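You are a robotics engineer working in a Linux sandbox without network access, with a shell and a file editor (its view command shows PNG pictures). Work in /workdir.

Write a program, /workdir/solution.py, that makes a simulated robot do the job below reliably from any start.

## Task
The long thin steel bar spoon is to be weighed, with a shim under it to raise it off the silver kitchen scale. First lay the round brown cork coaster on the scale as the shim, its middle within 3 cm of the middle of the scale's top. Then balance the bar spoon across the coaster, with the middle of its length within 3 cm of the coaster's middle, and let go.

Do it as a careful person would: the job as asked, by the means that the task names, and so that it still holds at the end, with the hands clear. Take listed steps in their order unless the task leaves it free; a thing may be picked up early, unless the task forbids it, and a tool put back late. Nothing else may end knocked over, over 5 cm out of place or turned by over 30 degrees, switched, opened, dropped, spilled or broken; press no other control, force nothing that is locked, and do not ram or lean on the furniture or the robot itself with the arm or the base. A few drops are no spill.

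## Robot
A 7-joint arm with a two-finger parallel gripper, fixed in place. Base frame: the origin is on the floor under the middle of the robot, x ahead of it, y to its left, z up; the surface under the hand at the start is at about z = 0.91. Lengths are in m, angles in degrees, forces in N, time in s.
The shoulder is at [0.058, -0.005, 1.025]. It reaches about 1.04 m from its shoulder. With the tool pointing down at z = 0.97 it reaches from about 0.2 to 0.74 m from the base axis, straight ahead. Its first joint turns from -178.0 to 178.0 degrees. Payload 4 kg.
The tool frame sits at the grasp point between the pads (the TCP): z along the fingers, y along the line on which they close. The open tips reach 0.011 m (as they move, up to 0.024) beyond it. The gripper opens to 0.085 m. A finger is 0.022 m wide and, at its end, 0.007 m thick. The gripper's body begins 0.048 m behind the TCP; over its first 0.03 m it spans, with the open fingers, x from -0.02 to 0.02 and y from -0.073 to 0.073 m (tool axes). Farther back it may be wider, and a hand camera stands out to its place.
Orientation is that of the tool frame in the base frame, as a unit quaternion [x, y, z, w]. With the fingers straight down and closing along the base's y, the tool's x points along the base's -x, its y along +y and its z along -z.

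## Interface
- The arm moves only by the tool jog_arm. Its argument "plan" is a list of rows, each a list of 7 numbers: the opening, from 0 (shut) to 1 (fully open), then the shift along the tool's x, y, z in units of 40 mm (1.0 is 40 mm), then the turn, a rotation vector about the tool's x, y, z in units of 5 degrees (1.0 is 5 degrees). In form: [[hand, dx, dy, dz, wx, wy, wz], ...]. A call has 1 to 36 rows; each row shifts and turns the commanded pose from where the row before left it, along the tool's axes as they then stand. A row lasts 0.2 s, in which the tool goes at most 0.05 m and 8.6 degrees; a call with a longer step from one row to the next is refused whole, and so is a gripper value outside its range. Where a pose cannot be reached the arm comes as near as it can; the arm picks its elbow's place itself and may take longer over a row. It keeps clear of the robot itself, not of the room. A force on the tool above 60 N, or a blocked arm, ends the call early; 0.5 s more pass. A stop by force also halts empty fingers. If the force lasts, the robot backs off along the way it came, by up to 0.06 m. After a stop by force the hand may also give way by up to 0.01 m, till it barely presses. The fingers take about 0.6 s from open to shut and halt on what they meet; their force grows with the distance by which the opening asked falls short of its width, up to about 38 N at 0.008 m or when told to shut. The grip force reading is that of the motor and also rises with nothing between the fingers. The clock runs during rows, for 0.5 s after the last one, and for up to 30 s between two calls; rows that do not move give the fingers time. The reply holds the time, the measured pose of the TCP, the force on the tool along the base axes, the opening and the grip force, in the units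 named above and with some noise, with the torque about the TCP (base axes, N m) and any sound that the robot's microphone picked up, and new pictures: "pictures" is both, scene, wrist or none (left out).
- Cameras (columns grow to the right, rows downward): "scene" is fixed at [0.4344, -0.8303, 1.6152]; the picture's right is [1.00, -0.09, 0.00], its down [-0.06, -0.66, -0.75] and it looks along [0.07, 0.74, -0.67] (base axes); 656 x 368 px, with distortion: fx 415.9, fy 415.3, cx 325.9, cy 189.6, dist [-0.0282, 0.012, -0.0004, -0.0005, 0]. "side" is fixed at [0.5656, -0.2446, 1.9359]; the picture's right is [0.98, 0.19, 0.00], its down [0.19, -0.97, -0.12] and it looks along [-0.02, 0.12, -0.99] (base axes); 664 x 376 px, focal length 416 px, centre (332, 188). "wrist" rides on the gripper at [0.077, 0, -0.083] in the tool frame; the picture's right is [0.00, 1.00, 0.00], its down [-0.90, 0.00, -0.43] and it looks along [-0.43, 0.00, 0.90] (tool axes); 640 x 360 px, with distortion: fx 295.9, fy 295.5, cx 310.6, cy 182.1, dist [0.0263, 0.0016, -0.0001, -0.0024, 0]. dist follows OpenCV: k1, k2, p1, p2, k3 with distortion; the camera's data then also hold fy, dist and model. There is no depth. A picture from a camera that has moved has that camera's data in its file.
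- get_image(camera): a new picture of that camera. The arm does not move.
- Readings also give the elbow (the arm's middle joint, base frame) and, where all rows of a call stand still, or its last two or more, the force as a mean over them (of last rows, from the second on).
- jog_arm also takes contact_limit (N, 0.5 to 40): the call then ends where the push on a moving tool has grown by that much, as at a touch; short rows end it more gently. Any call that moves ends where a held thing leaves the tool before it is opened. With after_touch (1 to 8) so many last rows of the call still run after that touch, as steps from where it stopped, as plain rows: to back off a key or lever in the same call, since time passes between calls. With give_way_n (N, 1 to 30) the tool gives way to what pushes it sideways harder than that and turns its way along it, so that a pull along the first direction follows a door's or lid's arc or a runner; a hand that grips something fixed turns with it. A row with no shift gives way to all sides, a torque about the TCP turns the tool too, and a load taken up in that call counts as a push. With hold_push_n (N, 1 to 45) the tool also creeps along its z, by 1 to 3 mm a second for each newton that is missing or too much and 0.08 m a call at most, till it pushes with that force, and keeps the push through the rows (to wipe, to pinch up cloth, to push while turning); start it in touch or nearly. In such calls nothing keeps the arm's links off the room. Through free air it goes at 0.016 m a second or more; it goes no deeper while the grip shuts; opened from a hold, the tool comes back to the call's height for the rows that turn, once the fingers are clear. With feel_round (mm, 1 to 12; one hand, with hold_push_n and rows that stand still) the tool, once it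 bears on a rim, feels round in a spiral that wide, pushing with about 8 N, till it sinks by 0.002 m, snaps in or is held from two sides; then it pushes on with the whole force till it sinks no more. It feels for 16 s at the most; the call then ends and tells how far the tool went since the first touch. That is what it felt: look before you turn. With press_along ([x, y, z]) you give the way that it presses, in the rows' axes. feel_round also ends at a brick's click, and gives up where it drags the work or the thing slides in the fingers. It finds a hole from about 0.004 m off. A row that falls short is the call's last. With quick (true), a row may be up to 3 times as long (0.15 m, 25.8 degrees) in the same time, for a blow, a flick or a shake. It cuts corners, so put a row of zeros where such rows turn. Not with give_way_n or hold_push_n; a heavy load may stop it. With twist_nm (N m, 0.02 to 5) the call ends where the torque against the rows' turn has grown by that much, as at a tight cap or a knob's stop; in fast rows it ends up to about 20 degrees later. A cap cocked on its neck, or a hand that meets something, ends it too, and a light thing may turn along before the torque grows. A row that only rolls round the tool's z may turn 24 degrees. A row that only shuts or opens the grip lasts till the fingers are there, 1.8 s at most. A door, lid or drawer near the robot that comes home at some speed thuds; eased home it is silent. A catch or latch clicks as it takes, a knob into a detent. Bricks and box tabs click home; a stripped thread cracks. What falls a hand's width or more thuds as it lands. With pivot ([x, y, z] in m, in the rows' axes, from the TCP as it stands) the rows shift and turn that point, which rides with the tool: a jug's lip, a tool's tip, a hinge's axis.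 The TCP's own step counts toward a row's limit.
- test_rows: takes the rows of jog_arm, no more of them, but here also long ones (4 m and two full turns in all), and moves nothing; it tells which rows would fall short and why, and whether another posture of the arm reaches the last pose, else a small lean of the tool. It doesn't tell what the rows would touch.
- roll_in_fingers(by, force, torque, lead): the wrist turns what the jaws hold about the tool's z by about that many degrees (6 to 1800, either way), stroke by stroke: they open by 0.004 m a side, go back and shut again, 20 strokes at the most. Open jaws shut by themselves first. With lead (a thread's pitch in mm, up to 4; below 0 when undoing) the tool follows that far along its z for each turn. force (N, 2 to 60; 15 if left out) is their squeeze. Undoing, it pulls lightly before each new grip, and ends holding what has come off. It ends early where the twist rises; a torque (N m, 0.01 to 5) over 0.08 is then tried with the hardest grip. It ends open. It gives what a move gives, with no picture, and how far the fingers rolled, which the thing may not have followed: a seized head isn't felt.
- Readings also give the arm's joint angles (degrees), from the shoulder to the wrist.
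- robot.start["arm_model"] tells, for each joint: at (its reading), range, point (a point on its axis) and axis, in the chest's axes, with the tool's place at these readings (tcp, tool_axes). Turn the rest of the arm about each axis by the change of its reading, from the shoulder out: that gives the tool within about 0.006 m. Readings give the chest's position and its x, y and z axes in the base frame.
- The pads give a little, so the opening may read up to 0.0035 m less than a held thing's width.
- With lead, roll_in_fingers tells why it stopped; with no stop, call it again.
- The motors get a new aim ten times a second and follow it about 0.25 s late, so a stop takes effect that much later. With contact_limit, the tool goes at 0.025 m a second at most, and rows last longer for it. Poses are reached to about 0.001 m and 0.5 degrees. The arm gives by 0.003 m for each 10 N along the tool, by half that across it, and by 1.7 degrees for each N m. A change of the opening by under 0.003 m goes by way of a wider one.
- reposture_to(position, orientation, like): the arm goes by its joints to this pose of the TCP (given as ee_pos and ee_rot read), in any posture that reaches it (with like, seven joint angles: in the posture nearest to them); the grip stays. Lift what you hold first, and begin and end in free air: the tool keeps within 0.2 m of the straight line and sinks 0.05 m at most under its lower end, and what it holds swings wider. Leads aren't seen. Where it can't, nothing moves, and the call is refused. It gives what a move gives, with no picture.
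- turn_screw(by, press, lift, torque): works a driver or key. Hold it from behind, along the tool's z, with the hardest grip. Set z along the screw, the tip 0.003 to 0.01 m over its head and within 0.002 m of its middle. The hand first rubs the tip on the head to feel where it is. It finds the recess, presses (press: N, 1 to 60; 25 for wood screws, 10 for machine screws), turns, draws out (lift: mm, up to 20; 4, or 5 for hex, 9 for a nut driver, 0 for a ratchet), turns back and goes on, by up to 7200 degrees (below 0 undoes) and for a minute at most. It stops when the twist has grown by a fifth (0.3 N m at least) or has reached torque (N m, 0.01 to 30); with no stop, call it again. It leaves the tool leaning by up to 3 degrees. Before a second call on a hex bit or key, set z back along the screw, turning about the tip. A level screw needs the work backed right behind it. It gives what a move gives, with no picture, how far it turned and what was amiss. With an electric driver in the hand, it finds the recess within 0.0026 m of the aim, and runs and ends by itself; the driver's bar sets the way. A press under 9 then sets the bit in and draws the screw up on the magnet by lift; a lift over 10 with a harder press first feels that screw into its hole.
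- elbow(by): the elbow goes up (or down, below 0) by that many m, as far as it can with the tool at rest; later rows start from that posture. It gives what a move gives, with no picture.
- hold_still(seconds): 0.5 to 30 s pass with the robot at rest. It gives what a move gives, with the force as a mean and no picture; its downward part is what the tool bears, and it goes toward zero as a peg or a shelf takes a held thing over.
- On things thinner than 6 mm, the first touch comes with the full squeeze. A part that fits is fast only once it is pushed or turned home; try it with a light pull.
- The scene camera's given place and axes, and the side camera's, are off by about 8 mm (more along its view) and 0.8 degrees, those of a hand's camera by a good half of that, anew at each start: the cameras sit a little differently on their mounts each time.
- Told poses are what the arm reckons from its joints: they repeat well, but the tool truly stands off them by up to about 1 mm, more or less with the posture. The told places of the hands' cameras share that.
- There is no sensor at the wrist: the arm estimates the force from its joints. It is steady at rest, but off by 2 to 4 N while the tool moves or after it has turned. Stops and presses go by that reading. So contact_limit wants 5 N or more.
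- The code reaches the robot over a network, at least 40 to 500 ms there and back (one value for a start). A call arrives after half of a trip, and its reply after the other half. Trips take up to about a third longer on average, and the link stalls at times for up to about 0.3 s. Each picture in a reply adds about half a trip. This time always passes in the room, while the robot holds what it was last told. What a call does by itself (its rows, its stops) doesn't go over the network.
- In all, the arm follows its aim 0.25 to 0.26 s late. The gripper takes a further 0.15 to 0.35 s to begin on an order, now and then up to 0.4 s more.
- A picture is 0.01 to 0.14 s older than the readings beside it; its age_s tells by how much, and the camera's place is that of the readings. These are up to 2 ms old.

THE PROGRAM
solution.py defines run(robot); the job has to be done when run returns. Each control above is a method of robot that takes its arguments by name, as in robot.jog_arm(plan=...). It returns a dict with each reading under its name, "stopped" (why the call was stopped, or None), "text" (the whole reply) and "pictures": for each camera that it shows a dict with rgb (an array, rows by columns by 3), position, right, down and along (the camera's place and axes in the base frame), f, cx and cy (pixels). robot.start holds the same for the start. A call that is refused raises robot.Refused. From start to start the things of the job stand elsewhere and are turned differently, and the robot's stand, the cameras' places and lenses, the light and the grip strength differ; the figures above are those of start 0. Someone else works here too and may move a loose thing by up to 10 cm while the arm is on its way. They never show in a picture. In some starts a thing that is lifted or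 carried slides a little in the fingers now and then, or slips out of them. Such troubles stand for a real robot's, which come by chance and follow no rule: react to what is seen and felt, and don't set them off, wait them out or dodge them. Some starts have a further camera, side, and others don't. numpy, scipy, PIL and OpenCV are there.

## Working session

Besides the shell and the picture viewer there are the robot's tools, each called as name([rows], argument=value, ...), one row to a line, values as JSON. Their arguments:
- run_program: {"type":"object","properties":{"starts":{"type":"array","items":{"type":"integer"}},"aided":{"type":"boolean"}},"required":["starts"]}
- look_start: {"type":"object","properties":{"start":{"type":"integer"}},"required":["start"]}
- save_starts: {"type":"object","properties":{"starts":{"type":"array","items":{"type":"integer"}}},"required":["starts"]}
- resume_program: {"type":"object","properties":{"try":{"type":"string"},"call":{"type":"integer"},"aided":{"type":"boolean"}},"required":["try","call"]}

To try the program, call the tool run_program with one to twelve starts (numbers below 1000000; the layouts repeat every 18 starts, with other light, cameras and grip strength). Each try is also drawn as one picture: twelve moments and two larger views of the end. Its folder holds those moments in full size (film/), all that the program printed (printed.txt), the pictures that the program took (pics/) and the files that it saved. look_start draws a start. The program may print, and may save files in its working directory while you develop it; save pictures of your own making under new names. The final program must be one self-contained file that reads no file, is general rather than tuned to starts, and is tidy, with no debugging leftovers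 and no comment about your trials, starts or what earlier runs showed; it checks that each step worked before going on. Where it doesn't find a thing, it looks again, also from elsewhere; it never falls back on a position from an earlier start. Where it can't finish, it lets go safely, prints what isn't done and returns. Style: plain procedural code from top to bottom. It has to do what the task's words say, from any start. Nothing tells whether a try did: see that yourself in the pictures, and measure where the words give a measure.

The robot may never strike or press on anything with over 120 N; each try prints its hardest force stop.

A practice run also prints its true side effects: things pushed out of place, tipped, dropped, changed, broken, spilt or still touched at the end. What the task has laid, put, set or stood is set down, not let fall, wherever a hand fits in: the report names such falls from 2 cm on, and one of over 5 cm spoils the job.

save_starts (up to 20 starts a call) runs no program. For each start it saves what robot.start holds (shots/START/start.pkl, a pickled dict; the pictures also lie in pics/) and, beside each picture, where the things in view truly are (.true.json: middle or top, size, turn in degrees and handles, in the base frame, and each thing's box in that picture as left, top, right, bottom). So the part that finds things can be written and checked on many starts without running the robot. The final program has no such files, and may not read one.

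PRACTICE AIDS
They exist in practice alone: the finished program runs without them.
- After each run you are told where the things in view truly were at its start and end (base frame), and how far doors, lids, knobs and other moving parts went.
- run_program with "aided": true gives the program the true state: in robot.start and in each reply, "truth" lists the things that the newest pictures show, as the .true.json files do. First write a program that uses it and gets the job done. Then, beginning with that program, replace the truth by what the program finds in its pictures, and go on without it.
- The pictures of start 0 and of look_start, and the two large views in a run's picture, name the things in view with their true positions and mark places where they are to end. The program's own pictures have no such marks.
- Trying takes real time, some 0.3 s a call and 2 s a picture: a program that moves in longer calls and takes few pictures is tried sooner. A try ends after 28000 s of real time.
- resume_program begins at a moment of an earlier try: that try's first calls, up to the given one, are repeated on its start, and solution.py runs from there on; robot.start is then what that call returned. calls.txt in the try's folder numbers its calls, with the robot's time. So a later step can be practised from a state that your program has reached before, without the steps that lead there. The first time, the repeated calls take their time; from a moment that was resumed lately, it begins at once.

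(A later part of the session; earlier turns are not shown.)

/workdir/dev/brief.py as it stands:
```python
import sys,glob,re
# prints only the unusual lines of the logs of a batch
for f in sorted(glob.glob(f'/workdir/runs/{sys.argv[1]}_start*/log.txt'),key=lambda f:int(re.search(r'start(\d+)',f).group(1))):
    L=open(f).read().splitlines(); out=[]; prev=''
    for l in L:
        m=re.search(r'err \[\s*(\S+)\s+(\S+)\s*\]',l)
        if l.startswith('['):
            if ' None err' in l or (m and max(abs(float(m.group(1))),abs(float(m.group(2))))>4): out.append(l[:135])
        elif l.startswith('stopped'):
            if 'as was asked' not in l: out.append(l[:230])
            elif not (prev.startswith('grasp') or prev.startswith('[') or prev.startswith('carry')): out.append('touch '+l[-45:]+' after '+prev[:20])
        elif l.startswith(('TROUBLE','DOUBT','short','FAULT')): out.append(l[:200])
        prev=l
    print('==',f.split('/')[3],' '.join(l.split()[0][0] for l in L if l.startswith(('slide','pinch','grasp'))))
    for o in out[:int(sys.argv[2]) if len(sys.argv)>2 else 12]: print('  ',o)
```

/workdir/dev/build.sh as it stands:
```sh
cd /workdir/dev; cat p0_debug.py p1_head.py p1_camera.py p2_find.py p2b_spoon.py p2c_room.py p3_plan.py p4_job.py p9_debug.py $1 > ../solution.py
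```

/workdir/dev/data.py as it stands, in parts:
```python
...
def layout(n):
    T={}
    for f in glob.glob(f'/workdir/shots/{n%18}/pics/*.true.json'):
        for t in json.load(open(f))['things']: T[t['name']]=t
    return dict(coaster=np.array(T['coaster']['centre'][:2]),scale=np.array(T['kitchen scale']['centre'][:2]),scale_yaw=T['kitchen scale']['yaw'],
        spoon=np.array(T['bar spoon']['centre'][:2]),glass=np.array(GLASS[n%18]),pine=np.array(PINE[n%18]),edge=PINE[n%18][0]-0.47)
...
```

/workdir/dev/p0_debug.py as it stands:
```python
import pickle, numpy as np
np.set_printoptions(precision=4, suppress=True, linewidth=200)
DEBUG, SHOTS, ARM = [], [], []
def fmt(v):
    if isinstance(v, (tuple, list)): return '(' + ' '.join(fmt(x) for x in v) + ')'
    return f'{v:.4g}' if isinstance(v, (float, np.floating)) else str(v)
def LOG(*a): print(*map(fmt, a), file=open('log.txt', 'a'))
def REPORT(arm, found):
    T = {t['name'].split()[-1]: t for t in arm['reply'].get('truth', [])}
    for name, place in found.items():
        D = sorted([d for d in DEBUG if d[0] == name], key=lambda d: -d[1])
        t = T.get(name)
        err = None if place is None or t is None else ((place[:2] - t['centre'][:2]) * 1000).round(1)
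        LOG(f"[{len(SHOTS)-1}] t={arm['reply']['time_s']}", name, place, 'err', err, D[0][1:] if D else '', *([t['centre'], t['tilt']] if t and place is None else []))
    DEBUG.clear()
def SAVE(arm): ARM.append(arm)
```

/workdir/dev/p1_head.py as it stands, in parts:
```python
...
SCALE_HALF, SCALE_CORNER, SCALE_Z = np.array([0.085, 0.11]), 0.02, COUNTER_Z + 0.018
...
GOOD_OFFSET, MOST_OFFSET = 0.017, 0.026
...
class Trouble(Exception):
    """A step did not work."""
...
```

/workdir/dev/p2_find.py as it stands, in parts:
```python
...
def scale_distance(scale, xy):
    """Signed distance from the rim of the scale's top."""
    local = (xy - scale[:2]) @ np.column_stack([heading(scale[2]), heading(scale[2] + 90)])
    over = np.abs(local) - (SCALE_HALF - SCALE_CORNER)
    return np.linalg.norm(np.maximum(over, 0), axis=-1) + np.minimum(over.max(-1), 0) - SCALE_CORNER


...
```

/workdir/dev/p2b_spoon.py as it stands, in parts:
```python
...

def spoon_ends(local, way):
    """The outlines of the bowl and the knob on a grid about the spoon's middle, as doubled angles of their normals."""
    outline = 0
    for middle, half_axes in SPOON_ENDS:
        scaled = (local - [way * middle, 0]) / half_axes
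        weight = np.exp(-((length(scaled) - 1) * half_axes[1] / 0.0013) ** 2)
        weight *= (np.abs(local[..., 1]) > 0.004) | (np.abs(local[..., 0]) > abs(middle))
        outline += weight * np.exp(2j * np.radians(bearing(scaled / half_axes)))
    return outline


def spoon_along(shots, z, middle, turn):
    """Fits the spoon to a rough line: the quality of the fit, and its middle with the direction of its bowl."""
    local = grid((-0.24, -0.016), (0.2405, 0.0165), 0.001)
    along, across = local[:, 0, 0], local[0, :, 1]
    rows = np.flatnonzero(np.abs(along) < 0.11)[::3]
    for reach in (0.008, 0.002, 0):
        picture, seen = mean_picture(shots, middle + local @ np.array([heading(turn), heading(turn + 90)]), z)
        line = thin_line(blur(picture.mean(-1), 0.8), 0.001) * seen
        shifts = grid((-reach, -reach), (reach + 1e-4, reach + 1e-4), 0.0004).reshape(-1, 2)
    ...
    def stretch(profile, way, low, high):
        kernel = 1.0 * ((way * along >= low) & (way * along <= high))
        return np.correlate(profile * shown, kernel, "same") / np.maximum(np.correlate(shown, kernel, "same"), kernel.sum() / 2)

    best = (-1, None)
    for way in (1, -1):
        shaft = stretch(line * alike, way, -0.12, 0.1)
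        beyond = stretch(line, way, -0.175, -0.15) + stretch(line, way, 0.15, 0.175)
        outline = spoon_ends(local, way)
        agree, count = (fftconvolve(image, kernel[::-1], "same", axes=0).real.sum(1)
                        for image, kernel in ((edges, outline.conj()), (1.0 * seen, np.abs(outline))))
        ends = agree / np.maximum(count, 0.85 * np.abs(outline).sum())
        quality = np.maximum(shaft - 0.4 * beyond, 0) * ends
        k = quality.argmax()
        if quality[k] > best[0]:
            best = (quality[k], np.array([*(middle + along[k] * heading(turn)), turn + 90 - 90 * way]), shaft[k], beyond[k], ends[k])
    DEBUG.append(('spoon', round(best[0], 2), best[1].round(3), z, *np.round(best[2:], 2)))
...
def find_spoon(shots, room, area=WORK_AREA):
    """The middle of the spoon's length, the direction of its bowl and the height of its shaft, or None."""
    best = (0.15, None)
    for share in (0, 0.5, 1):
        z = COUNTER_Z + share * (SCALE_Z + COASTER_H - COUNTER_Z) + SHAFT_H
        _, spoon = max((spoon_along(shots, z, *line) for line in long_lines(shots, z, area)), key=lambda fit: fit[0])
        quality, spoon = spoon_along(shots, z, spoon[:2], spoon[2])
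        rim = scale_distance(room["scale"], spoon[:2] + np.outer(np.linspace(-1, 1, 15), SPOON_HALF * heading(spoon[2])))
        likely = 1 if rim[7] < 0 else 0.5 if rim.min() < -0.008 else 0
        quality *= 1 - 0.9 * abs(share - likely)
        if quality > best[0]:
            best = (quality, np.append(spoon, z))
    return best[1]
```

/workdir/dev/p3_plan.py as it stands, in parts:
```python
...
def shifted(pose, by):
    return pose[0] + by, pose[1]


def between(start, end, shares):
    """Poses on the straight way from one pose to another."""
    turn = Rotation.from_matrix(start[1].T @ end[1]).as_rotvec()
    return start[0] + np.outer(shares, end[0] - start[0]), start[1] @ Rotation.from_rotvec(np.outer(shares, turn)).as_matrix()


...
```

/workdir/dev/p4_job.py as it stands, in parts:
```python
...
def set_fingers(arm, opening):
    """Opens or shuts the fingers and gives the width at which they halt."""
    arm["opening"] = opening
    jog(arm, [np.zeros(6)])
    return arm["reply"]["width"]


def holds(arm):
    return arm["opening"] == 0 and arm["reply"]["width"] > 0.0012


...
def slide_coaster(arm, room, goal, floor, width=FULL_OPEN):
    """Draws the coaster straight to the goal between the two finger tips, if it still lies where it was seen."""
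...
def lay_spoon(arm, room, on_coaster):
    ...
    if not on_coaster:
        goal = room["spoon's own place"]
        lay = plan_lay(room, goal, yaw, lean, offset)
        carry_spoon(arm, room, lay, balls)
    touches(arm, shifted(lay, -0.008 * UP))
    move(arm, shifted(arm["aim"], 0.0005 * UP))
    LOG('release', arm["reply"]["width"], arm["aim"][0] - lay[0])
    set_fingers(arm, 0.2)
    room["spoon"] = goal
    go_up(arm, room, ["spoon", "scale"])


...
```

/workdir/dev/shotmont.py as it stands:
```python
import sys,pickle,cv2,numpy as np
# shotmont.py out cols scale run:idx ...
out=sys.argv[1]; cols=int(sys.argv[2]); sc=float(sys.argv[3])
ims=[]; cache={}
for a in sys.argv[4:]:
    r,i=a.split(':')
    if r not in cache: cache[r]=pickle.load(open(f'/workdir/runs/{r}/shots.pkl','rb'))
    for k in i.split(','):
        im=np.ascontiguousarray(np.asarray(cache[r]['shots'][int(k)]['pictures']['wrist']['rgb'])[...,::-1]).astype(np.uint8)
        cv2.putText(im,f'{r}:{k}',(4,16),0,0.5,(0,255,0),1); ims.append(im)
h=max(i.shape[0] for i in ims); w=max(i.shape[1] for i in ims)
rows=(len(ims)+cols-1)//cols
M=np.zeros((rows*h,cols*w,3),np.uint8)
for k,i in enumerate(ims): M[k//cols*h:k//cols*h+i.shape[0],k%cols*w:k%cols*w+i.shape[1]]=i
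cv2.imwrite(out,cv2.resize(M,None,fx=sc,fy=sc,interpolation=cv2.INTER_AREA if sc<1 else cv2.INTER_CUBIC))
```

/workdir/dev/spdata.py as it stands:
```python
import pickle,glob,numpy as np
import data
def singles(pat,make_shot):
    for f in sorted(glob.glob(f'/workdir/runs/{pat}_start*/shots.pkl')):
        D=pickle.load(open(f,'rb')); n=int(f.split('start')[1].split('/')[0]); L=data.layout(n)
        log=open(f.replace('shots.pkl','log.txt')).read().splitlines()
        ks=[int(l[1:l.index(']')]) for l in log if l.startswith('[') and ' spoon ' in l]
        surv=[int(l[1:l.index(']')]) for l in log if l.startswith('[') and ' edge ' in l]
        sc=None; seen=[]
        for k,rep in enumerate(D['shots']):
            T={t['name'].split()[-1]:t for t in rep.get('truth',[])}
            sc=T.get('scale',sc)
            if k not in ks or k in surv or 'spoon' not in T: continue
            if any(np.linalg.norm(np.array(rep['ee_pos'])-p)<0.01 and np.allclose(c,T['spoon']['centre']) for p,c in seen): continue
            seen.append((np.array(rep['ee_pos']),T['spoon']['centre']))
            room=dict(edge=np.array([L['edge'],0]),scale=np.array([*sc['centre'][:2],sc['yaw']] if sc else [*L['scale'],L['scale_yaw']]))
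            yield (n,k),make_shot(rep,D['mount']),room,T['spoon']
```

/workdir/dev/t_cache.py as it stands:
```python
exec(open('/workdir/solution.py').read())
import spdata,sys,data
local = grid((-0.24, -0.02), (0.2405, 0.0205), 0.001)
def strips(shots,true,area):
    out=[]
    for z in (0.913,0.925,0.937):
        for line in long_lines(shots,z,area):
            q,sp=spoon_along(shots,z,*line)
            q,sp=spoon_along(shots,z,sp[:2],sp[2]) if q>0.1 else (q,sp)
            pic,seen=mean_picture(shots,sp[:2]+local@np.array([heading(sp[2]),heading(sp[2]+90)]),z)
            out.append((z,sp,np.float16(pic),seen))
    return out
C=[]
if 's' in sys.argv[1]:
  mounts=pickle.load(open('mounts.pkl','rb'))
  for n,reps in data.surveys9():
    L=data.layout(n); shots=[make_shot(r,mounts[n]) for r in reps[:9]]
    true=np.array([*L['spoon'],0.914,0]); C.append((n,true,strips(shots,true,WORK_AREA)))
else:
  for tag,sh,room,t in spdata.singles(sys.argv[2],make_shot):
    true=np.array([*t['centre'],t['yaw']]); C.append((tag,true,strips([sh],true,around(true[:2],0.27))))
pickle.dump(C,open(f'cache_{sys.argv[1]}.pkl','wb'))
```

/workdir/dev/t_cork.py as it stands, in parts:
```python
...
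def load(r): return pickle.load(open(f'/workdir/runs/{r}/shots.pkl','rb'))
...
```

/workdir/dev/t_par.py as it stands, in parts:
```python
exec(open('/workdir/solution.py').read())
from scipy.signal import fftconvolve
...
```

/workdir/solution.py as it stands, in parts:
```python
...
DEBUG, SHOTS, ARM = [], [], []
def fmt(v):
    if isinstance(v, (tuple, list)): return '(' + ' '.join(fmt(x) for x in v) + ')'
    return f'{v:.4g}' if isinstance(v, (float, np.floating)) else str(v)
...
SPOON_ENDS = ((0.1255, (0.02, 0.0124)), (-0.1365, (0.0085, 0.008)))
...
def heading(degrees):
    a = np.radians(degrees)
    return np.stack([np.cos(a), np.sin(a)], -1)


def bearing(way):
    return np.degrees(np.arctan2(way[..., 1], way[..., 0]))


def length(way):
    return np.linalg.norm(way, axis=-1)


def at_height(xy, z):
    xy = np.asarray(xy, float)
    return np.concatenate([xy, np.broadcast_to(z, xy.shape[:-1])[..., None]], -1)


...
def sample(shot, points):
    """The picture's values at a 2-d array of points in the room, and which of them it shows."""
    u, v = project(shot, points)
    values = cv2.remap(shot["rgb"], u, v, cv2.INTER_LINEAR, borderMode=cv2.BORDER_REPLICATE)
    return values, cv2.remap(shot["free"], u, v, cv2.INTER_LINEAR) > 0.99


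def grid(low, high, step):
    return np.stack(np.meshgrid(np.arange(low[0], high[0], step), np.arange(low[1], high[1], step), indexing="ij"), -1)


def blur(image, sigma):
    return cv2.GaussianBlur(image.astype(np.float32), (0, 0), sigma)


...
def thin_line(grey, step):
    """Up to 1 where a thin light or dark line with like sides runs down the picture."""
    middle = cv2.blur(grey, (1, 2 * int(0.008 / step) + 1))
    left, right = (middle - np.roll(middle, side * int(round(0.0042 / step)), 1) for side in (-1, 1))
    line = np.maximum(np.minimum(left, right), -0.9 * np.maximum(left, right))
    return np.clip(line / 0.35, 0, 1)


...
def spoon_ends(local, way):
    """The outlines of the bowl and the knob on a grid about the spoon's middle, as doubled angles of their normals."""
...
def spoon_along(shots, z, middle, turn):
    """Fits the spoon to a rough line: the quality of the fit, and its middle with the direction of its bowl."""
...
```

```bash
cd /workdir/dev && python brief.py 019
```

```text
== 019_start83 s p g
   [17] t=157.1 spoon None err None (0.13 [ 0.496 -0.34  25.062] 0.913 0.51 0.1 0.27) (0.479 -0.344 0.936) 3
   [18] t=164.6 spoon None err None (0.14 [ 0.481 -0.348 27.083] 0.937 0.47 0.27 0.4) (0.479 -0.344 0.936) 3
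   [19] t=169.6 spoon None err None (0.1 [ 0.489 -0.343 24.938] 0.925 0.35 0.07 0.3) (0.479 -0.344 0.936) 3
   [20] t=174.9 spoon None err None (0.12 [ 0.482 -0.346 25.896] 0.937 0.45 0.12 0.29) (0.479 -0.344 0.936) 3
   TROUBLE the spoon is not where it was
   [29] t=202.2 spoon None err None (0.1 [ 0.483 -0.347 25.563] 0.925 0.33 0.05 0.33) (0.479 -0.344 0.936) 3
   [30] t=220.9 spoon None err None (0.16 [ 0.495 -0.34  25.125] 0.913 0.48 0.03 0.33) (0.479 -0.344 0.936) 3
   [31] t=227.9 spoon None err None (0.15 [ 0.495 -0.34  25.229] 0.913 0.51 0.03 0.31) (0.479 -0.344 0.936) 3
   [32] t=232.4 spoon None err None (0.1 [ 0.483 -0.346 25.896] 0.937 0.47 0.25 0.26) (0.479 -0.344 0.936) 3
   [33] t=237.2 spoon None err None (0.1 [ 0.482 -0.346 25.896] 0.937 0.44 0.13 0.26) (0.479 -0.344 0.936) 3
   TROUBLE the spoon is not where it was
   [42] t=264.7 spoon None err None (0.06 [ 0.479 -0.347 24.417] 0.937 0.29 0.04 0.22) (0.479 -0.344 0.936) 3
== 019_start84 s p g
== 019_start85 s s p g
   [10] t=64.7 coaster None err None (0.58 [ 0.5932 -0.125 ] 0.916 0.74 0 0.26 0.77) (0.593 -0.126 0.913) 0
   DOUBT coaster None [ 0.5561 -0.0414] None
   [11] t=70.1 scale None err None (0.18 [  0.5336  -0.2667 100.7344] 0.33 0.6 0.54) (0.481 -0.306 0.919) 0
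   [20] t=177.5 spoon None err None (0.1 [  0.447  -0.31  184.729] 0.925 0.64 0.26 0.19) (0.477 -0.307 0.936) 4
   [21] t=184.9 spoon None err None (0.09 [  0.447  -0.31  184.625] 0.925 0.63 0.2 0.16) (0.477 -0.307 0.936) 4
   [22] t=189.9 spoon None err None (0.08 [ 0.475 -0.307  5.792] 0.937 0.52 0.41 0.23) (0.477 -0.307 0.936) 4
   [23] t=195.5 spoon None err None (0.13 [ 0.475 -0.307  5.792] 0.937 0.5 0.31 0.35) (0.477 -0.307 0.936) 4
   TROUBLE the spoon is not where it was
   [32] t=224.4 spoon None err None (0.07 [  0.271   0.044 271.291] 0.937 0.25 0.05 0.32) (0.477 -0.307 0.936) 4
   [33] t=242.5 spoon None err None (0.09 [ 0.469 -0.309  4.625] 0.925 0.64 0.03 0.14) (0.477 -0.307 0.936) 4
   [34] t=249.4 spoon None err None (0.09 [ 0.469 -0.309  4.625] 0.925 0.64 0.03 0.14) (0.477 -0.307 0.936) 4
   [35] t=254.3 spoon None err None (0.07 [ 0.474 -0.307  5.687] 0.937 0.5 0.43 0.22) (0.477 -0.307 0.936) 4
== 019_start86 s p g
== 019_start87 s s p g
   [10] t=65.8 coaster None err None (0.03 [0.56   0.1956] 0.916 0.05 0 0.5 0.7) (0.488 0.026 0.913) 0
   DOUBT coaster None [0.4962 0.0921] None
   [11] t=71.8 scale None err None (0.66 [  0.6308  -0.1201 114.3625] 0.66 0.55 1) (0.632 -0.119 0.919) 0
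   [14] t=97.3 scale None err None (0.34 [ 0.6185 -0.1535 24.6035] 0.36 0.48 0.95) (0.632 -0.119 0.919) 0
== 019_start88 s p g
   [9] t=62.2 scale None err None (0.62 [ 0.4796 -0.2562 15.9544] 0.62 0.68 1) (0.479 -0.256 0.919) 0
   [12] t=86.6 scale None err None (0.65 [ 0.4792 -0.2563 16.2073] 0.65 0.58 1) (0.479 -0.256 0.919) 0
== 019_start89 s s p g
   [11] t=91.2 scale None err None (0.53 [  0.519   -0.3249 165.138 ] 0.53 0.5 1) (0.52 -0.326 0.919) 0
   [14] t=123.0 scale None err None (0.85 [  0.5191  -0.325  165.1812] 0.89 0.62 0.95) (0.52 -0.326 0.919) 0
== 019_start91 s s p g
   DOUBT coaster [0.5246 0.0211] [ 0.506  -0.0313] None
== 019_start99 s s p g
```

```bash
cd /workdir/dev && python shotmont.py /tmp/m.png 2 1.2 019_start83:17,19 019_start85:20,22
```

```text
(no output)
```

View /tmp/m.png

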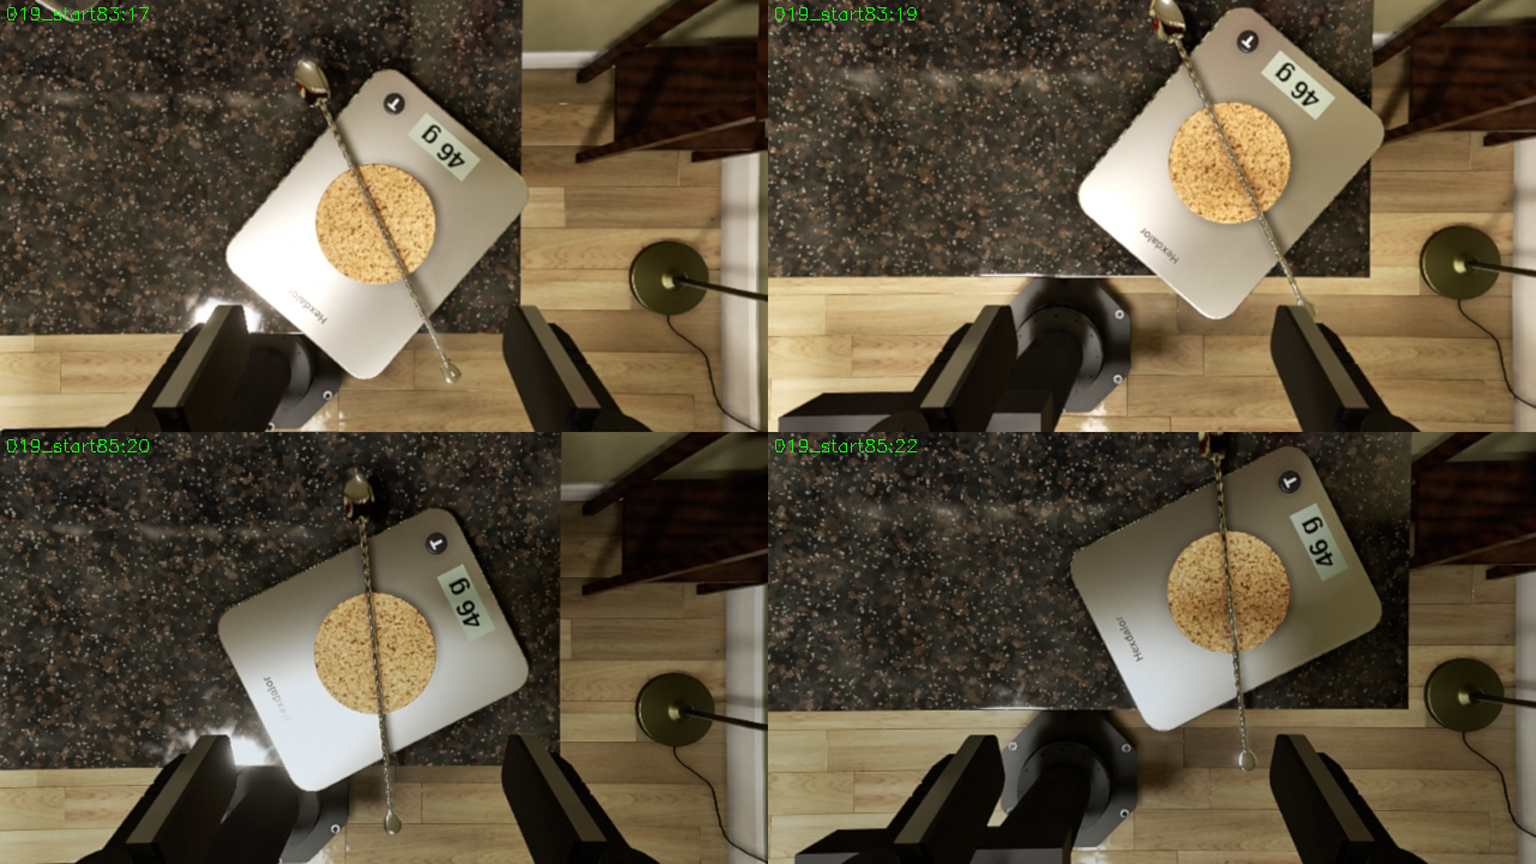

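```bash
cd /workdir/dev && cat > t_strip2.py <<'E'
exec(open('/workdir/solution.py').read())
import spdata,sys
rows=[]; done=set()
for tag,sh,room,t in spdata.singles(sys.argv[1],make_shot):
    c=np.array(t['centre'])
    if c[2]<0.92 or tag[0] in done: continue
    done.add(tag[0])
    local=grid((-0.17,-0.02),(0.17,0.02),0.0005)
    q,sp=spoon_along([sh],0.937,c[:2],t['yaw']); d=DEBUG[-1]
    turn=t['yaw']+((sp[2]-t['yaw']+90)%180-90); c[:2]+=((sp[:2]-c[:2])@heading(turn+90))*heading(turn+90)
    rgb,seen=sample(sh,at_height(c[:2]+local@np.array([heading(turn),heading(turn+90)]),0.937))
    im=255*(rgb/255)**0.7*(0.4+0.6*seen[...,None]); o=np.abs(spoon_ends(local,1))>0.97; im[o]=(0,255,255)
    im=np.ascontiguousarray(im[...,::-1].transpose(1,0,2)).astype(np.uint8)
    cv2.putText(im,f'{tag[0]}:{tag[1]} q{d[1]:.2f} s{d[4]:.2f} b{d[5]:.2f} e{d[6]:.2f}',(90,12),0,0.45,(0,255,0),1); rows.append(im)
while len(rows)%2: rows.append(0*rows[0])
cv2.imwrite('/tmp/m.png',np.hstack([np.vstack(rows[i::2]) for i in range(2)])); print(len(rows))
E
python t_strip2.py '01[79]'
```

```text
18
```

View /tmp/m.png

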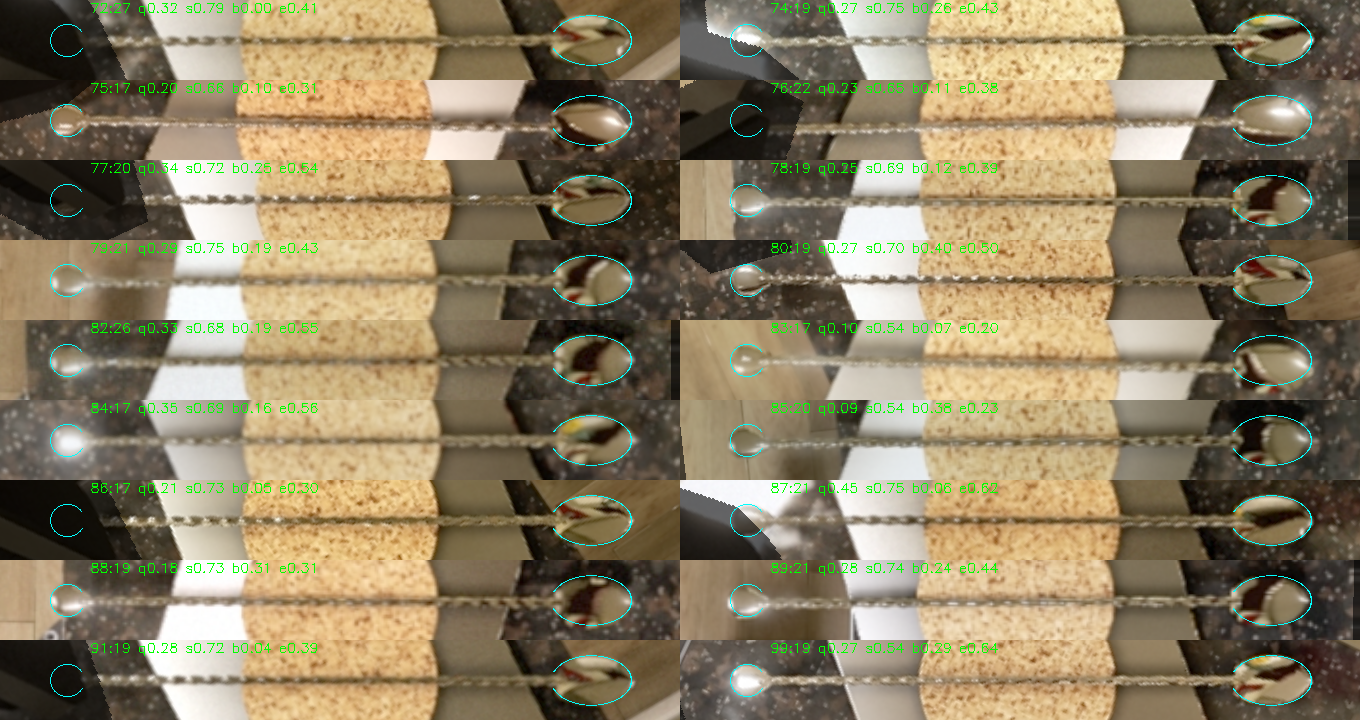

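```bash
cd /workdir/dev && sed -i 's/local = grid((-0.24, -0.02), (0.2405, 0.0205), 0.001)/local = grid((-0.24, -0.02), (0.2405, 0.0205), 0.001)/' t_cache.py && export OMP_NUM_THREADS=1 && (python t_cache.py q '019' & python t_cache.py r '01[67]'; wait) && cat > t_par.py <<'E'
exec(open('/workdir/solution.py').read())
local = grid((-0.24, -0.02), (0.2405, 0.0205), 0.001)
along, across = local[:, 0, 0], local[0, :, 1]
CC={n:pickle.load(open(f'cache_{n}.pkl','rb')) for n in 'srq'}
def kern(way,P):
    Ks=[]
    for cx,a,b in ((0.1255,0.02,0.0124),(-0.1365,0.0085,0.008)):
        d=(local-[way*cx,0])/[a,b]; n=d/[a,b]
        w=np.exp(-((length(d)-1)*b/P['w'])**2)*((np.abs(local[...,1])>0.004)|(np.abs(local[...,0])>abs(cx)))
        Ks.append((w*np.exp(2j*np.arctan2(n[...,1],n[...,0])))[::-1])
    return Ks
def score(picture,seen,P,KS):
    line = thin_line(blur(picture.mean(-1), 0.8), 0.001) * seen
    left, right = (picture[:, k].mean(1, keepdims=True) for k in (slice(5, 10), slice(-10, 36)))
    alike = np.clip(P['al'] - np.linalg.norm(cv2.blur(left - right, (1, 15)), axis=-1)[:, 0], 0, 1)
    g=np.gradient(blur(picture,P['bl']),axis=(0,1)); g=((g[0]+1j*g[1])**2).mean(-1)
    g=g/(np.abs(g)+P['eps']**2)*seen
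    line, shown = line[:, np.abs(across) < 0.0015].max(1), seen[:, len(across) // 2]
    if P['es']:
        e=ndimage.uniform_filter1d(-g.real,15,axis=0)
        line=np.maximum(line,np.clip(P['es']*np.minimum(e[:,17:20].max(1),e[:,21:24].max(1)),0,1))
    def stretch(profile, way, low, high):
        kernel = 1.0 * ((way * along >= low) & (way * along <= high))
        return np.correlate(profile * shown, kernel, "same") / np.maximum(np.correlate(shown, kernel, "same"), kernel.sum() / 2)
    if P['un']:
        left, right = (picture[:, k].mean(1, keepdims=True) for k in (slice(0, 6), slice(-6, None)))
        unlike = np.clip(np.minimum(np.linalg.norm(picture - left, axis=-1), np.linalg.norm(picture - right, axis=-1)) / 0.5, 0, 1)
        knob, bowl = (unlike[:, (np.abs(across) > a) & (np.abs(across) < b)].mean(1) for a, b in ((0.0035, 0.0065), (0.0045, 0.0105)))
    best=(-1,)
    for way in (1, -1):
        ends=0
        for K,wt in zip(KS[way],(1-P['kw'],P['kw'])):
            a=np.max([fftconvolve(np.roll(g,s,1),K.conj(),'same',axes=0).real.sum(1) for s in range(-P['lat'],P['lat']+1)],0)/np.abs(K).sum()
            ends=ends+wt*ndimage.maximum_filter1d(a,P['ax'])
        if P['un']:
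            ends=(1-P['un'])*ends+P['un']*(stretch(knob, way, -0.142, -0.13) + 2 * stretch(bowl, way, 0.11, 0.14)
                - stretch(knob, way, -0.124, -0.105) / 2 - stretch(knob, way, -0.165, -0.148) / 2
                - stretch(bowl, way, 0.085, 0.104) - stretch(bowl, way, 0.15, 0.168)) / 3
        shaft = stretch(line * alike, way, -0.12, 0.1)
        beyond = stretch(line, way, -0.175, -0.15) + stretch(line, way, 0.15, 0.175)
        quality = np.maximum(shaft - P['bey']*beyond, 0)**P['pw'] * ends
        k = quality.argmax()
        if quality[k]>best[0]: best=(quality[k],along[k],shaft[k],beyond[k],ends[k])
    return best
def ev(P):
    KS={w:kern(w,P) for w in (1,-1)}; T=[];F=[];E=[];tags=[]
    for name in 'srq':
      for tag,true,S in CC[name]:
        t=0;f=0;e=99; has=False
        for z,sp,pic,seen in S:
            online=abs((sp[:2]-true[:2])@heading(true[3]+90))<0.03 and abs((sp[2]-true[3]+90)%180-90)<8
            if online and abs(z-true[2])>0.007: continue
            r=score(np.float32(pic),seen,P,KS); mid=sp[:2]+r[1]*heading(sp[2]); d=length(mid-true[:2])
            if online and r[0]>t: t=r[0]; e=d; has=seen[:,20].sum()>0 and seen[120:360,20].mean()>0.85
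            if not online: f=max(f,r[0])
        F.append(f)
        if has: T.append(t);E.append(e);tags.append(tag)
    o=np.argsort(T); T=np.sort(T);F=np.sort(F)[::-1]
    return f"ratio {T[:8].mean()/F[:5].mean():.2f} n{len(T)} true {T[:7].round(2)} false {F[:4].round(2)} err {(np.sort(E)[::-1][:4]*1000).round()}"
import sys
P0=dict(w=0.0013,al=1.15,bl=1.0,eps=0.05,bey=0.4,es=0,un=0,kw=0.33,lat=0,ax=1,pw=1); P0.update(eval(sys.argv[2]))
for ch in eval(sys.argv[1]): print(ch,ev({**P0,**ch}),flush=True)
E
(python t_par.py "[{},dict(es=1),dict(es=1.5),dict(un=0.3),dict(un=0.5),dict(kw=0.5)]" {} > /tmp/a.txt & python t_par.py "[dict(lat=1),dict(lat=2),dict(ax=3),dict(ax=5),dict(eps=0.025),dict(bey=0.2)]" {} > /tmp/b.txt; wait); cat /tmp/a.txt /tmp/b.txt
```

```text
{} ratio 1.17 n75 true [0.05 0.06 0.08 0.09 0.1  0.15 0.16] false [0.11 0.1  0.09 0.09] err [34.  6.  4.  3.]
{'es': 1} ratio 1.07 n75 true [0.04 0.07 0.08 0.1  0.1  0.12 0.16] false [0.11 0.11 0.1  0.09] err [34.  6.  4.  3.]
{'es': 1.5} ratio 0.88 n75 true [0.05 0.08 0.1  0.11 0.12 0.12 0.16] false [0.14 0.13 0.13 0.12] err [34.  6.  4.  4.]
{'un': 0.3} ratio 1.19 n75 true [0.05 0.08 0.1  0.1  0.11 0.15 0.15] false [0.1  0.1  0.1  0.09] err [7. 4. 3. 3.]
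{'un': 0.5} ratio 1.07 n75 true [0.07 0.08 0.1  0.1  0.11 0.13 0.14] false [0.11 0.11 0.11 0.1 ] err [7. 5. 4. 3.]
{'kw': 0.5} ratio 1.16 n75 true [0.07 0.07 0.08 0.09 0.11 0.13 0.14] false [0.1  0.09 0.09 0.09] err [34. 24.  4.  4.]
{'lat': 1} ratio 1.18 n75 true [0.05 0.07 0.08 0.11 0.12 0.15 0.18] false [0.12 0.1  0.1  0.1 ] err [34.  4.  3.  3.]
{'lat': 2} ratio 1.25 n75 true [0.06 0.08 0.09 0.15 0.17 0.18 0.18] false [0.12 0.11 0.1  0.1 ] err [34.  4.  3.  3.]
{'ax': 3} ratio 1.22 n75 true [0.05 0.08 0.08 0.1  0.12 0.15 0.16] false [0.11 0.1  0.09 0.09] err [33.  4.  4.  3.]
{'ax': 5} ratio 1.25 n75 true [0.05 0.08 0.09 0.1  0.14 0.17 0.17] false [0.11 0.1  0.1  0.1 ] err [5. 4. 4. 4.]
{'eps': 0.025} ratio 1.10 n75 true [0.05 0.08 0.09 0.11 0.12 0.16 0.18] false [0.12 0.12 0.12 0.1 ] err [34.  6.  4.  3.]
{'bey': 0.2} ratio 1.20 n75 true [0.05 0.06 0.08 0.1  0.11 0.15 0.16] false [0.11 0.1  0.09 0.09] err [34.  6.  4.  3.]
```

```bash
cd /workdir/dev && python - <<'E'
s=open('p2b_spoon.py').read()
a=s.index('def spoon_ends'); b=s.index('def spoon_along')
s=s[:a]+'''def oval_profile(edges, local, middle, half_axes):
    """How well the edges follow an oval, for each shift of it along the strip; both hold doubled angles."""
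    scaled = (local - [middle, 0]) / half_axes
    weight = np.exp(-((length(scaled) - 1) * half_axes[1] / 0.0013) ** 2)
    weight *= (np.abs(local[..., 1]) > 0.004) | (np.abs(local[..., 0]) > abs(middle))
    kernel = (weight * np.exp(-2j * np.radians(bearing(scaled / half_axes))))[::-1] / weight.sum()
    fits = [fftconvolve(np.roll(edges, aside, 1), kernel, "same", axes=0).real.sum(1) for aside in range(-2, 3)]
    return ndimage.uniform_filter1d(ndimage.maximum_filter1d(np.max(fits, 0), 5), 3)


'''+s[b:]
a=s.index("        outline = spoon_ends"); b=s.index("        quality = np.maximum(shaft")
s=s[:a]+'''        bowl, knob = (oval_profile(edges, local, way * place, half_axes) for place, half_axes in SPOON_ENDS)
        ends = (2 * bowl + knob) / 3
'''+s[b:]
s=s.replace('''    best = (0.15, None)
    for share''','''    if "spoon" in room:
        known = room["spoon"]
        quality, spoon = spoon_along(shots, known[3], known[:2], known[2])
        if quality > 0.07 and length(spoon[:2] - known[:2]) < 0.012:
            return np.append(spoon, known[3])
    best = (0.16, None)
    for share''')
s=s.replace('''and the height of its shaft, or None."""''','''and the height of its shaft, or None.

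    A faint fit counts only where the spoon was last seen or laid."""''')
open('p2b_spoon.py','w').write(s)
s=open('p4_job.py').read()
s=s.replace('''    room["spoon"] = goal
''','''    room["spoon"] = np.array([*goal[:2], bearing(lay[1][:, 0]), goal[3]])
''')
open('p4_job.py','w').write(s)
E
sh build.sh; cat > t_conf.py <<'E'
exec(open('/workdir/solution.py').read())
import spdata,sys
rng=np.random.default_rng(0); R=[]; n=0; wrong=0; absent=[]
for tag,sh,room,t in spdata.singles(sys.argv[1],make_shot):
    c=np.array(t['centre']); z=0.937 if c[2]>0.92 else 0.913; yaw=t['yaw']
    q,sp=spoon_along([sh],z,c[:2]+rng.normal(0,0.002,2),yaw+rng.normal(0,1)); R.append((round(q,2),round(1000*length(sp[:2]-c[:2])),tag))
    for d in (-0.06,-0.033,0.033,0.06):
        p=c[:2]+d*heading(yaw); q,sp=spoon_along([sh],z,p,yaw); n+=1
        if q>0.07 and length(sp[:2]-p)<0.012: wrong+=1; print('false confirm',tag,d,round(q,2))
    for d in (30,60,90,120):
        q,sp=spoon_along([sh],z,c[:2],yaw+d); absent.append((round(q,2),round(1000*length(sp[:2]-c[:2]))))
print(len(R),'weakest',fmt(sorted(R)[:9])); print('worst',fmt(sorted(R,key=lambda r:-r[1])[:4])); print('shifted',wrong,'of',n,'absent',fmt(sorted(absent)[::-1][:5]))
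E
export OMP_NUM_THREADS=1; (python t_conf.py 019 > /tmp/a.txt 2>&1 & python t_conf.py '01[67]' > /tmp/b.txt 2>&1; wait); cat /tmp/a.txt /tmp/b.txt
```

```text
22 weakest ((0.06 5 (85 23)) (0.09 3 (83 19)) (0.1 1 (85 22)) (0.13 0 (85 20)) (0.14 3 (83 17)) (0.15 3 (83 20)) (0.17 2 (86 17)) (0.22 2 (91 19)) (0.25 2 (88 19)))
worst ((0.06 5 (85 23)) (0.14 3 (83 17)) (0.09 3 (83 19)) (0.15 3 (83 20)))
shifted 0 of 88 absent ((0.05 25) (0.05 12) (0.04 71) (0.04 38) (0.03 91))
30 weakest ((0.12 3 (75 19)) (0.18 4 (76 22)) (0.19 2 (76 19)) (0.19 3 (76 24)) (0.23 1 (72 29)) (0.25 1 (74 19)) (0.25 1 (75 17)) (0.25 2 (1 17)) (0.26 1 (72 27)))
worst ((0.18 4 (76 22)) (0.48 4 (82 23)) (0.46 3 (72 24)) (0.12 3 (75 19)))
shifted 0 of 120 absent ((0.09 221) (0.07 220) (0.04 89) (0.04 40) (0.04 37))
```

```bash
cd /workdir/dev && cat > x_fault.py <<'E'
FAULTS = @@
ST = {}
_survey, _move, _lay_spoon, _still = survey, move, lay_spoon, still_there
def survey(arm, room):
    _survey(arm, room)
    if 'fault' not in ST:
        ST['room'] = room
        key = min(FAULTS, key=lambda k: length(room['scale'][:2] - k)); ST['fault'] = list(FAULTS[key]); LOG('FAULT plan', ST['fault'])
def move(arm, *poses, step=0.04):
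    f = ST.get('fault') and ST['fault'][0]
    if f and holds(arm) and f[0] in ('dropc', 'drops'):
        level = arm['aim'][1][2, 2] > -0.7
        if level == (f[0] == 'dropc') and step > 0.02:
            if len(poses) == 2: _move(arm, poses[0], step=step)
            P, A = between(arm['aim'], poses[-1], np.linspace(0, 1, 60))
            c = P + (0.045 * A[:, :, 2] if level else 0)
            k = np.argmax(scale_distance(ST['room']['scale'], c[:, :2]) < f[1])
            _move(arm, (P[k], A[k]), step=step); ST['fault'].pop(0)
            set_fingers(arm, 0.25)
            if level: _move(arm, shifted(arm['aim'], -0.025 * A[k][:, 2]), step=0.04)
            set_fingers(arm, 0); LOG('FAULT dropped', P[k], arm['reply']['width'])
            raise Trouble('injected slip')
    _move(arm, *poses, step=step)
def lay_spoon(arm, room, on_coaster):
    f = ST['fault'] and ST['fault'][0]
    if f and f[0] == 'offs':
        ST['fault'].pop(0); room['spoon'] = room['spoon'] + [*(f[1] * heading(room['spoon'][2])), 0, 0]; LOG('FAULT off', f)
    _lay_spoon(arm, room, on_coaster)
    if f and f[0] == 'shove':
        ST['fault'].pop(0); LOG('FAULT shove')
        global MOST_OFFSET
        goal = room['coaster'] + 0.035 * heading(room['spoon'][2] + 180)
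        slide_coaster(arm, room, goal, SCALE_Z)
def still_there(room, name, seen):
    f = ST['fault'] and ST['fault'][0]
    if f and f[0] == 'doubt' and holds(ARM[0]) and name == 'coaster':
        ST['fault'].pop(0); seen = None
    return _still(room, name, seen)
E
python - <<'E'
import data
F={0:[('dropc',0.03),('drops',0.0)],2:[('dropc',0.015),('offs',-0.07)],3:[('dropc',0.0),('offs',0.04)],5:[('dropc',0.04),('drops',0.07)],16:[('dropc',-0.02),('doubt',),('shove',)],15:[('dropc',0.07),('drops',-0.04)]}
d={tuple(map(float,data.layout(n)['scale'])):f for n,f in F.items()}
open('x_f1.py','w').write(open('x_fault.py').read().replace('@@',repr(d)))
E
sh build.sh x_f1.py
```

```text
(no output)
```

run_program(starts=[0,2,3,5,15,16], aided=true)

```text
start 0: the program ran to its end; ended at 464 s after 216 calls; force stops 0; side effects: none; picture: runs/020_start0/film.png
truly, at the start (base frame, m): coaster middle [0.481, -0.051, 0.913], turned -88.0 degrees; kitchen scale middle [0.555, -0.36, 0.919], turned 101.0 degrees; bar spoon middle [0.73, 0.097, 0.914], turned 0.0 degrees; kitchen scale tare button middle [0.628, -0.289, 0.929], slid to -0.0 (shut 0.0, open 0.002)
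truly, at the end (base frame, m): coaster middle [0.554, -0.359, 0.931], turned -115.0 degrees; kitchen scale middle [0.555, -0.36, 0.919], turned 101.0 degrees; bar spoon middle [0.556, -0.28, 0.93], turned -45.0 degrees; tall glass middle [0.77, -0.003, 0.985], turned -90.0 degrees; kitchen scale tare button middle [0.628, -0.289, 0.929], slid to -0.0 (shut 0.0, open 0.002); squat spare rum bottle middle [0.826, 0.009, 1.531], turned -91.0 degrees; pineapple middle [0.85, -0.33, 1.045], turned -90.0 degrees; squat spare rum bottle middle [0.825, 0.117, 1.531], turned -95.0 degrees
truly, parts that move: kitchen scale tare button slides from 0 (shut) to 2 (open) mm: -0 at the start, -0 to -0 on the way, -0 at the end; tap spout turns from 0 (shut) to 60 (open) degrees: 0 at the start, 0 to 0 on the way, 0 at the end; tap lever turns from 0 (shut) to 40 (open) degrees: 0 at the start, 0 to 0 on the way, 0 at the end; top back bar drawer slides from 0 (shut) to 475 (open) mm: 0 at the start, 0 to 0 on the way, 0 at the end
A step did not work: injected slip
A step did not work: injected slip
A step did not work: the spoon is not where it was
A step did not work: the spoon is not where it was
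A step did not work: the spoon is not where it was
A step did not work: the spoon is not where it was
Not done: the spoon is not seen balanced across the coaster.

start 2: the program ran to its end; ended at 333 s after 138 calls; force stops 0; side effects: none; picture: runs/020_start2/film.png
truly, at the start (base frame, m): coaster middle [0.626, -0.099, 0.913], turned 76.0 degrees; kitchen scale middle [0.545, -0.301, 0.919], turned -65.0 degrees; bar spoon middle [0.494, 0.092, 0.914], turned 0.0 degrees
truly, at the end (base frame, m): coaster middle [0.544, -0.301, 0.931], turned 74.0 degrees; kitchen scale middle [0.545, -0.301, 0.919], turned -65.0 degrees; bar spoon middle [0.543, -0.302, 0.936], turned -39.0 degrees; kitchen scale tare button middle [0.491, -0.388, 0.929], slid to -0.0 (shut 0.0, open 0.002); pineapple middle [0.85, -0.33, 1.045], turned -90.0 degrees; top back bar drawer middle [0.625, -0.193, 0.787], slid to 0.0 (shut 0.0, open 0.475); tall glass middle [0.77, -0.005, 0.985], turned -90.0 degrees
truly, parts that move: kitchen scale tare button slides from 0 (shut) to 2 (open) mm: -0 at the start, -0 to -0 on the way, -0 at the end; tap spout turns from 0 (shut) to 60 (open) degrees: 0 at the start, 0 to 0 on the way, 0 at the end; top back bar drawer slides from 0 (shut) to 475 (open) mm: 0 at the start, 0 to 0 on the way, 0 at the end; second back bar drawer slides from 0 (shut) to 475 (open) mm: 0 at the start, 0 to 0 on the way, 0 at the end; third back bar drawer slides from 0 (shut) to 475 (open) mm: 0 at the start, 0 to 0 on the way, 0 at the end; tap lever turns from 0 (shut) to 40 (open) degrees: 0 at the start, 0 to 0 on the way, 0 at the end
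A step did not work: injected slip
A step did not work: a move was stopped: stopped in row 2: the held thing left the tool; the commanded pose is now the measured one
Done: the coaster lies on the middle of the scale, with the spoon balanced across it.

start 3: the program ran to its end; ended at 299 s after 133 calls; force stops 0; side effects: none; picture: runs/020_start3/film.png
truly, at the start (base frame, m): coaster middle [0.657, -0.016, 0.913], turned -72.0 degrees; kitchen scale middle [0.592, -0.338, 0.919], turned 61.0 degrees; bar spoon middle [0.789, 0.075, 0.914], turned 0.0 degrees
truly, at the end (base frame, m): coaster middle [0.594, -0.34, 0.931], turned -89.0 degrees; kitchen scale middle [0.592, -0.338, 0.919], turned 61.0 degrees; bar spoon middle [0.596, -0.34, 0.936], turned 40.0 degrees; kitchen scale tare button middle [0.694, -0.332, 0.929], slid to -0.0 (shut 0.0, open 0.002); tall glass middle [0.82, -0.149, 0.985], turned -90.0 degrees; pineapple middle [0.9, -0.33, 1.045], turned -90.0 degrees; top back bar drawer middle [0.675, -0.193, 0.787], slid to 0.0 (shut 0.0, open 0.475)
truly, parts that move: tap spout turns from 0 (shut) to 60 (open) degrees: 0 at the start, 0 to 0 on the way, 0 at the end; kitchen scale tare button slides from 0 (shut) to 2 (open) mm: -0 at the start, -0 to -0 on the way, -0 at the end; top back bar drawer slides from 0 (shut) to 475 (open) mm: 0 at the start, 0 to 0 on the way, 0 at the end; second back bar drawer slides from 0 (shut) to 475 (open) mm: 0 at the start, 0 to 0 on the way, 0 at the end; tap lever turns from 0 (shut) to 40 (open) degrees: 0 at the start, 0 to 0 on the way, 0 at the end
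A step did not work: injected slip
Done: the coaster lies on the middle of the scale, with the spoon balanced across it.

start 5: the program ran to its end; ended at 355 s after 155 calls; force stops 0; side effects: none; picture: runs/020_start5/film.png
truly, at the start (base frame, m): coaster middle [0.649, -0.13, 0.913], turned 167.0 degrees; kitchen scale middle [0.574, -0.314, 0.919], turned 92.0 degrees; bar spoon middle [0.695, 0.031, 0.914], turned 0.0 degrees; kitchen scale tare button middle [0.658, -0.257, 0.929], slid to -0.0 (shut 0.0, open 0.002)
truly, at the end (base frame, m): coaster middle [0.569, -0.316, 0.931], turned 155.0 degrees; kitchen scale middle [0.574, -0.314, 0.919], turned 92.0 degrees; bar spoon middle [0.566, -0.309, 0.936], turned -65.0 degrees; kitchen scale tare button middle [0.658, -0.257, 0.929], slid to -0.0 (shut 0.0, open 0.002); tall glass middle [0.82, -0.181, 0.985], turned -90.0 degrees; pineapple middle [0.9, -0.38, 1.045], turned -90.0 degrees
truly, parts that move: kitchen scale tare button slides from 0 (shut) to 2 (open) mm: -0 at the start, -0 to -0 on the way, -0 at the end; tap spout turns from 0 (shut) to 60 (open) degrees: 0 at the start, 0 to 0 on the way, 0 at the end; top back bar drawer slides from 0 (shut) to 475 (open) mm: 0 at the start, 0 to 0 on the way, 0 at the end
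A step did not work: injected slip
A step did not work: injected slip
Done: the coaster lies on the middle of the scale, with the spoon balanced across it.

start 15: the program ran to its end; ended at 458 s after 203 calls; force stops 0; side effects: none; picture: runs/020_start15/film.png
truly, at the start (base frame, m): coaster middle [0.497, 0.094, 0.913], turned 98.0 degrees; kitchen scale middle [0.632, -0.119, 0.919], turned 114.0 degrees; bar spoon middle [0.684, 0.186, 0.914], turned 0.0 degrees; kitchen scale tare button middle [0.687, -0.033, 0.929], slid to -0.0 (shut 0.0, open 0.002); top back bar drawer middle [0.675, -0.143, 0.787], slid to 0.0 (shut 0.0, open 0.475)
truly, at the end (base frame, m): coaster middle [0.635, -0.117, 0.931], turned 99.0 degrees; kitchen scale middle [0.632, -0.119, 0.919], turned 114.0 degrees; bar spoon middle [0.636, -0.118, 0.936], turned -45.0 degrees; kitchen scale tare button middle [0.687, -0.033, 0.929], slid to -0.0 (shut 0.0, open 0.002); tall glass middle [0.82, 0.0, 0.985], turned -90.0 degrees; top back bar drawer middle [0.675, -0.143, 0.787], slid to 0.0 (shut 0.0, open 0.475); pineapple middle [0.9, -0.28, 1.045], turned -90.0 degrees
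truly, parts that move: kitchen scale tare button slides from 0 (shut) to 2 (open) mm: -0 at the start, -0 to -0 on the way, -0 at the end; top back bar drawer slides from 0 (shut) to 475 (open) mm: 0 at the start, 0 to 0 on the way, 0 at the end; second back bar drawer slides from 0 (shut) to 475 (open) mm: 0 at the start, 0 to 0 on the way, 0 at the end; tap spout turns from 0 (shut) to 60 (open) degrees: 0 at the start, 0 to 0 on the way, 0 at the end; tap lever turns from 0 (shut) to 40 (open) degrees: 0 at the start, 0 to 0 on the way, 0 at the end
A step did not work: injected slip
A step did not work: a move was stopped: stopped in row 9: the held thing left the tool; the commanded pose is now the measured one
A step did not work: injected slip
Done: the coaster lies on the middle of the scale, with the spoon balanced across it.

start 16: the program ran to its end; ended at 619 s after 296 calls; force stops 0; side effects: none; picture: runs/020_start16/film.png
truly, at the start (base frame, m): coaster middle [0.479, -0.037, 0.913], turned 29.0 degrees; kitchen scale middle [0.479, -0.256, 0.919], turned 16.0 degrees; bar spoon middle [0.481, 0.107, 0.914], turned 0.0 degrees; kitchen scale tare button middle [0.556, -0.323, 0.929], slid to -0.0 (shut 0.0, open 0.002)
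truly, at the end (base frame, m): coaster middle [0.479, -0.257, 0.931], turned 28.0 degrees; kitchen scale middle [0.479, -0.256, 0.919], turned 16.0 degrees; bar spoon middle [0.479, -0.257, 0.936], turned 1.0 degrees; kitchen scale tare button middle [0.556, -0.323, 0.929], slid to -0.0 (shut 0.0, open 0.002); top back bar drawer middle [0.575, -0.193, 0.787], slid to 0.0 (shut 0.0, open 0.475); tall glass middle [0.72, -0.051, 0.985], turned -90.0 degrees; pineapple middle [0.8, -0.33, 1.045], turned -90.0 degrees
truly, parts that move: kitchen scale tare button slides from 0 (shut) to 2 (open) mm: -0 at the start, -0 to -0 on the way, -0 at the end; top back bar drawer slides from 0 (shut) to 475 (open) mm: 0 at the start, 0 to 0 on the way, 0 at the end; tap spout turns from 0 (shut) to 60 (open) degrees: 0 at the start, 0 to 0 on the way, 0 at the end; tap lever turns from 0 (shut) to 40 (open) degrees: 0 at the start, 0 to 0 on the way, 0 at the end; second back bar drawer slides from 0 (shut) to 475 (open) mm: 0 at the start, 0 to 0 on the way, 0 at the end
A step did not work: injected slip
A step did not work: a pose was out of reach
A step did not work: a move was stopped: stopped in row 3: the held thing left the tool; the commanded pose is now the measured one
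A step did not work: a move was stopped: stopped in row 16: the held thing left the tool; the commanded pose is now the measured one
Done: the coaster lies on the middle of the scale, with the spoon balanced across it.
```

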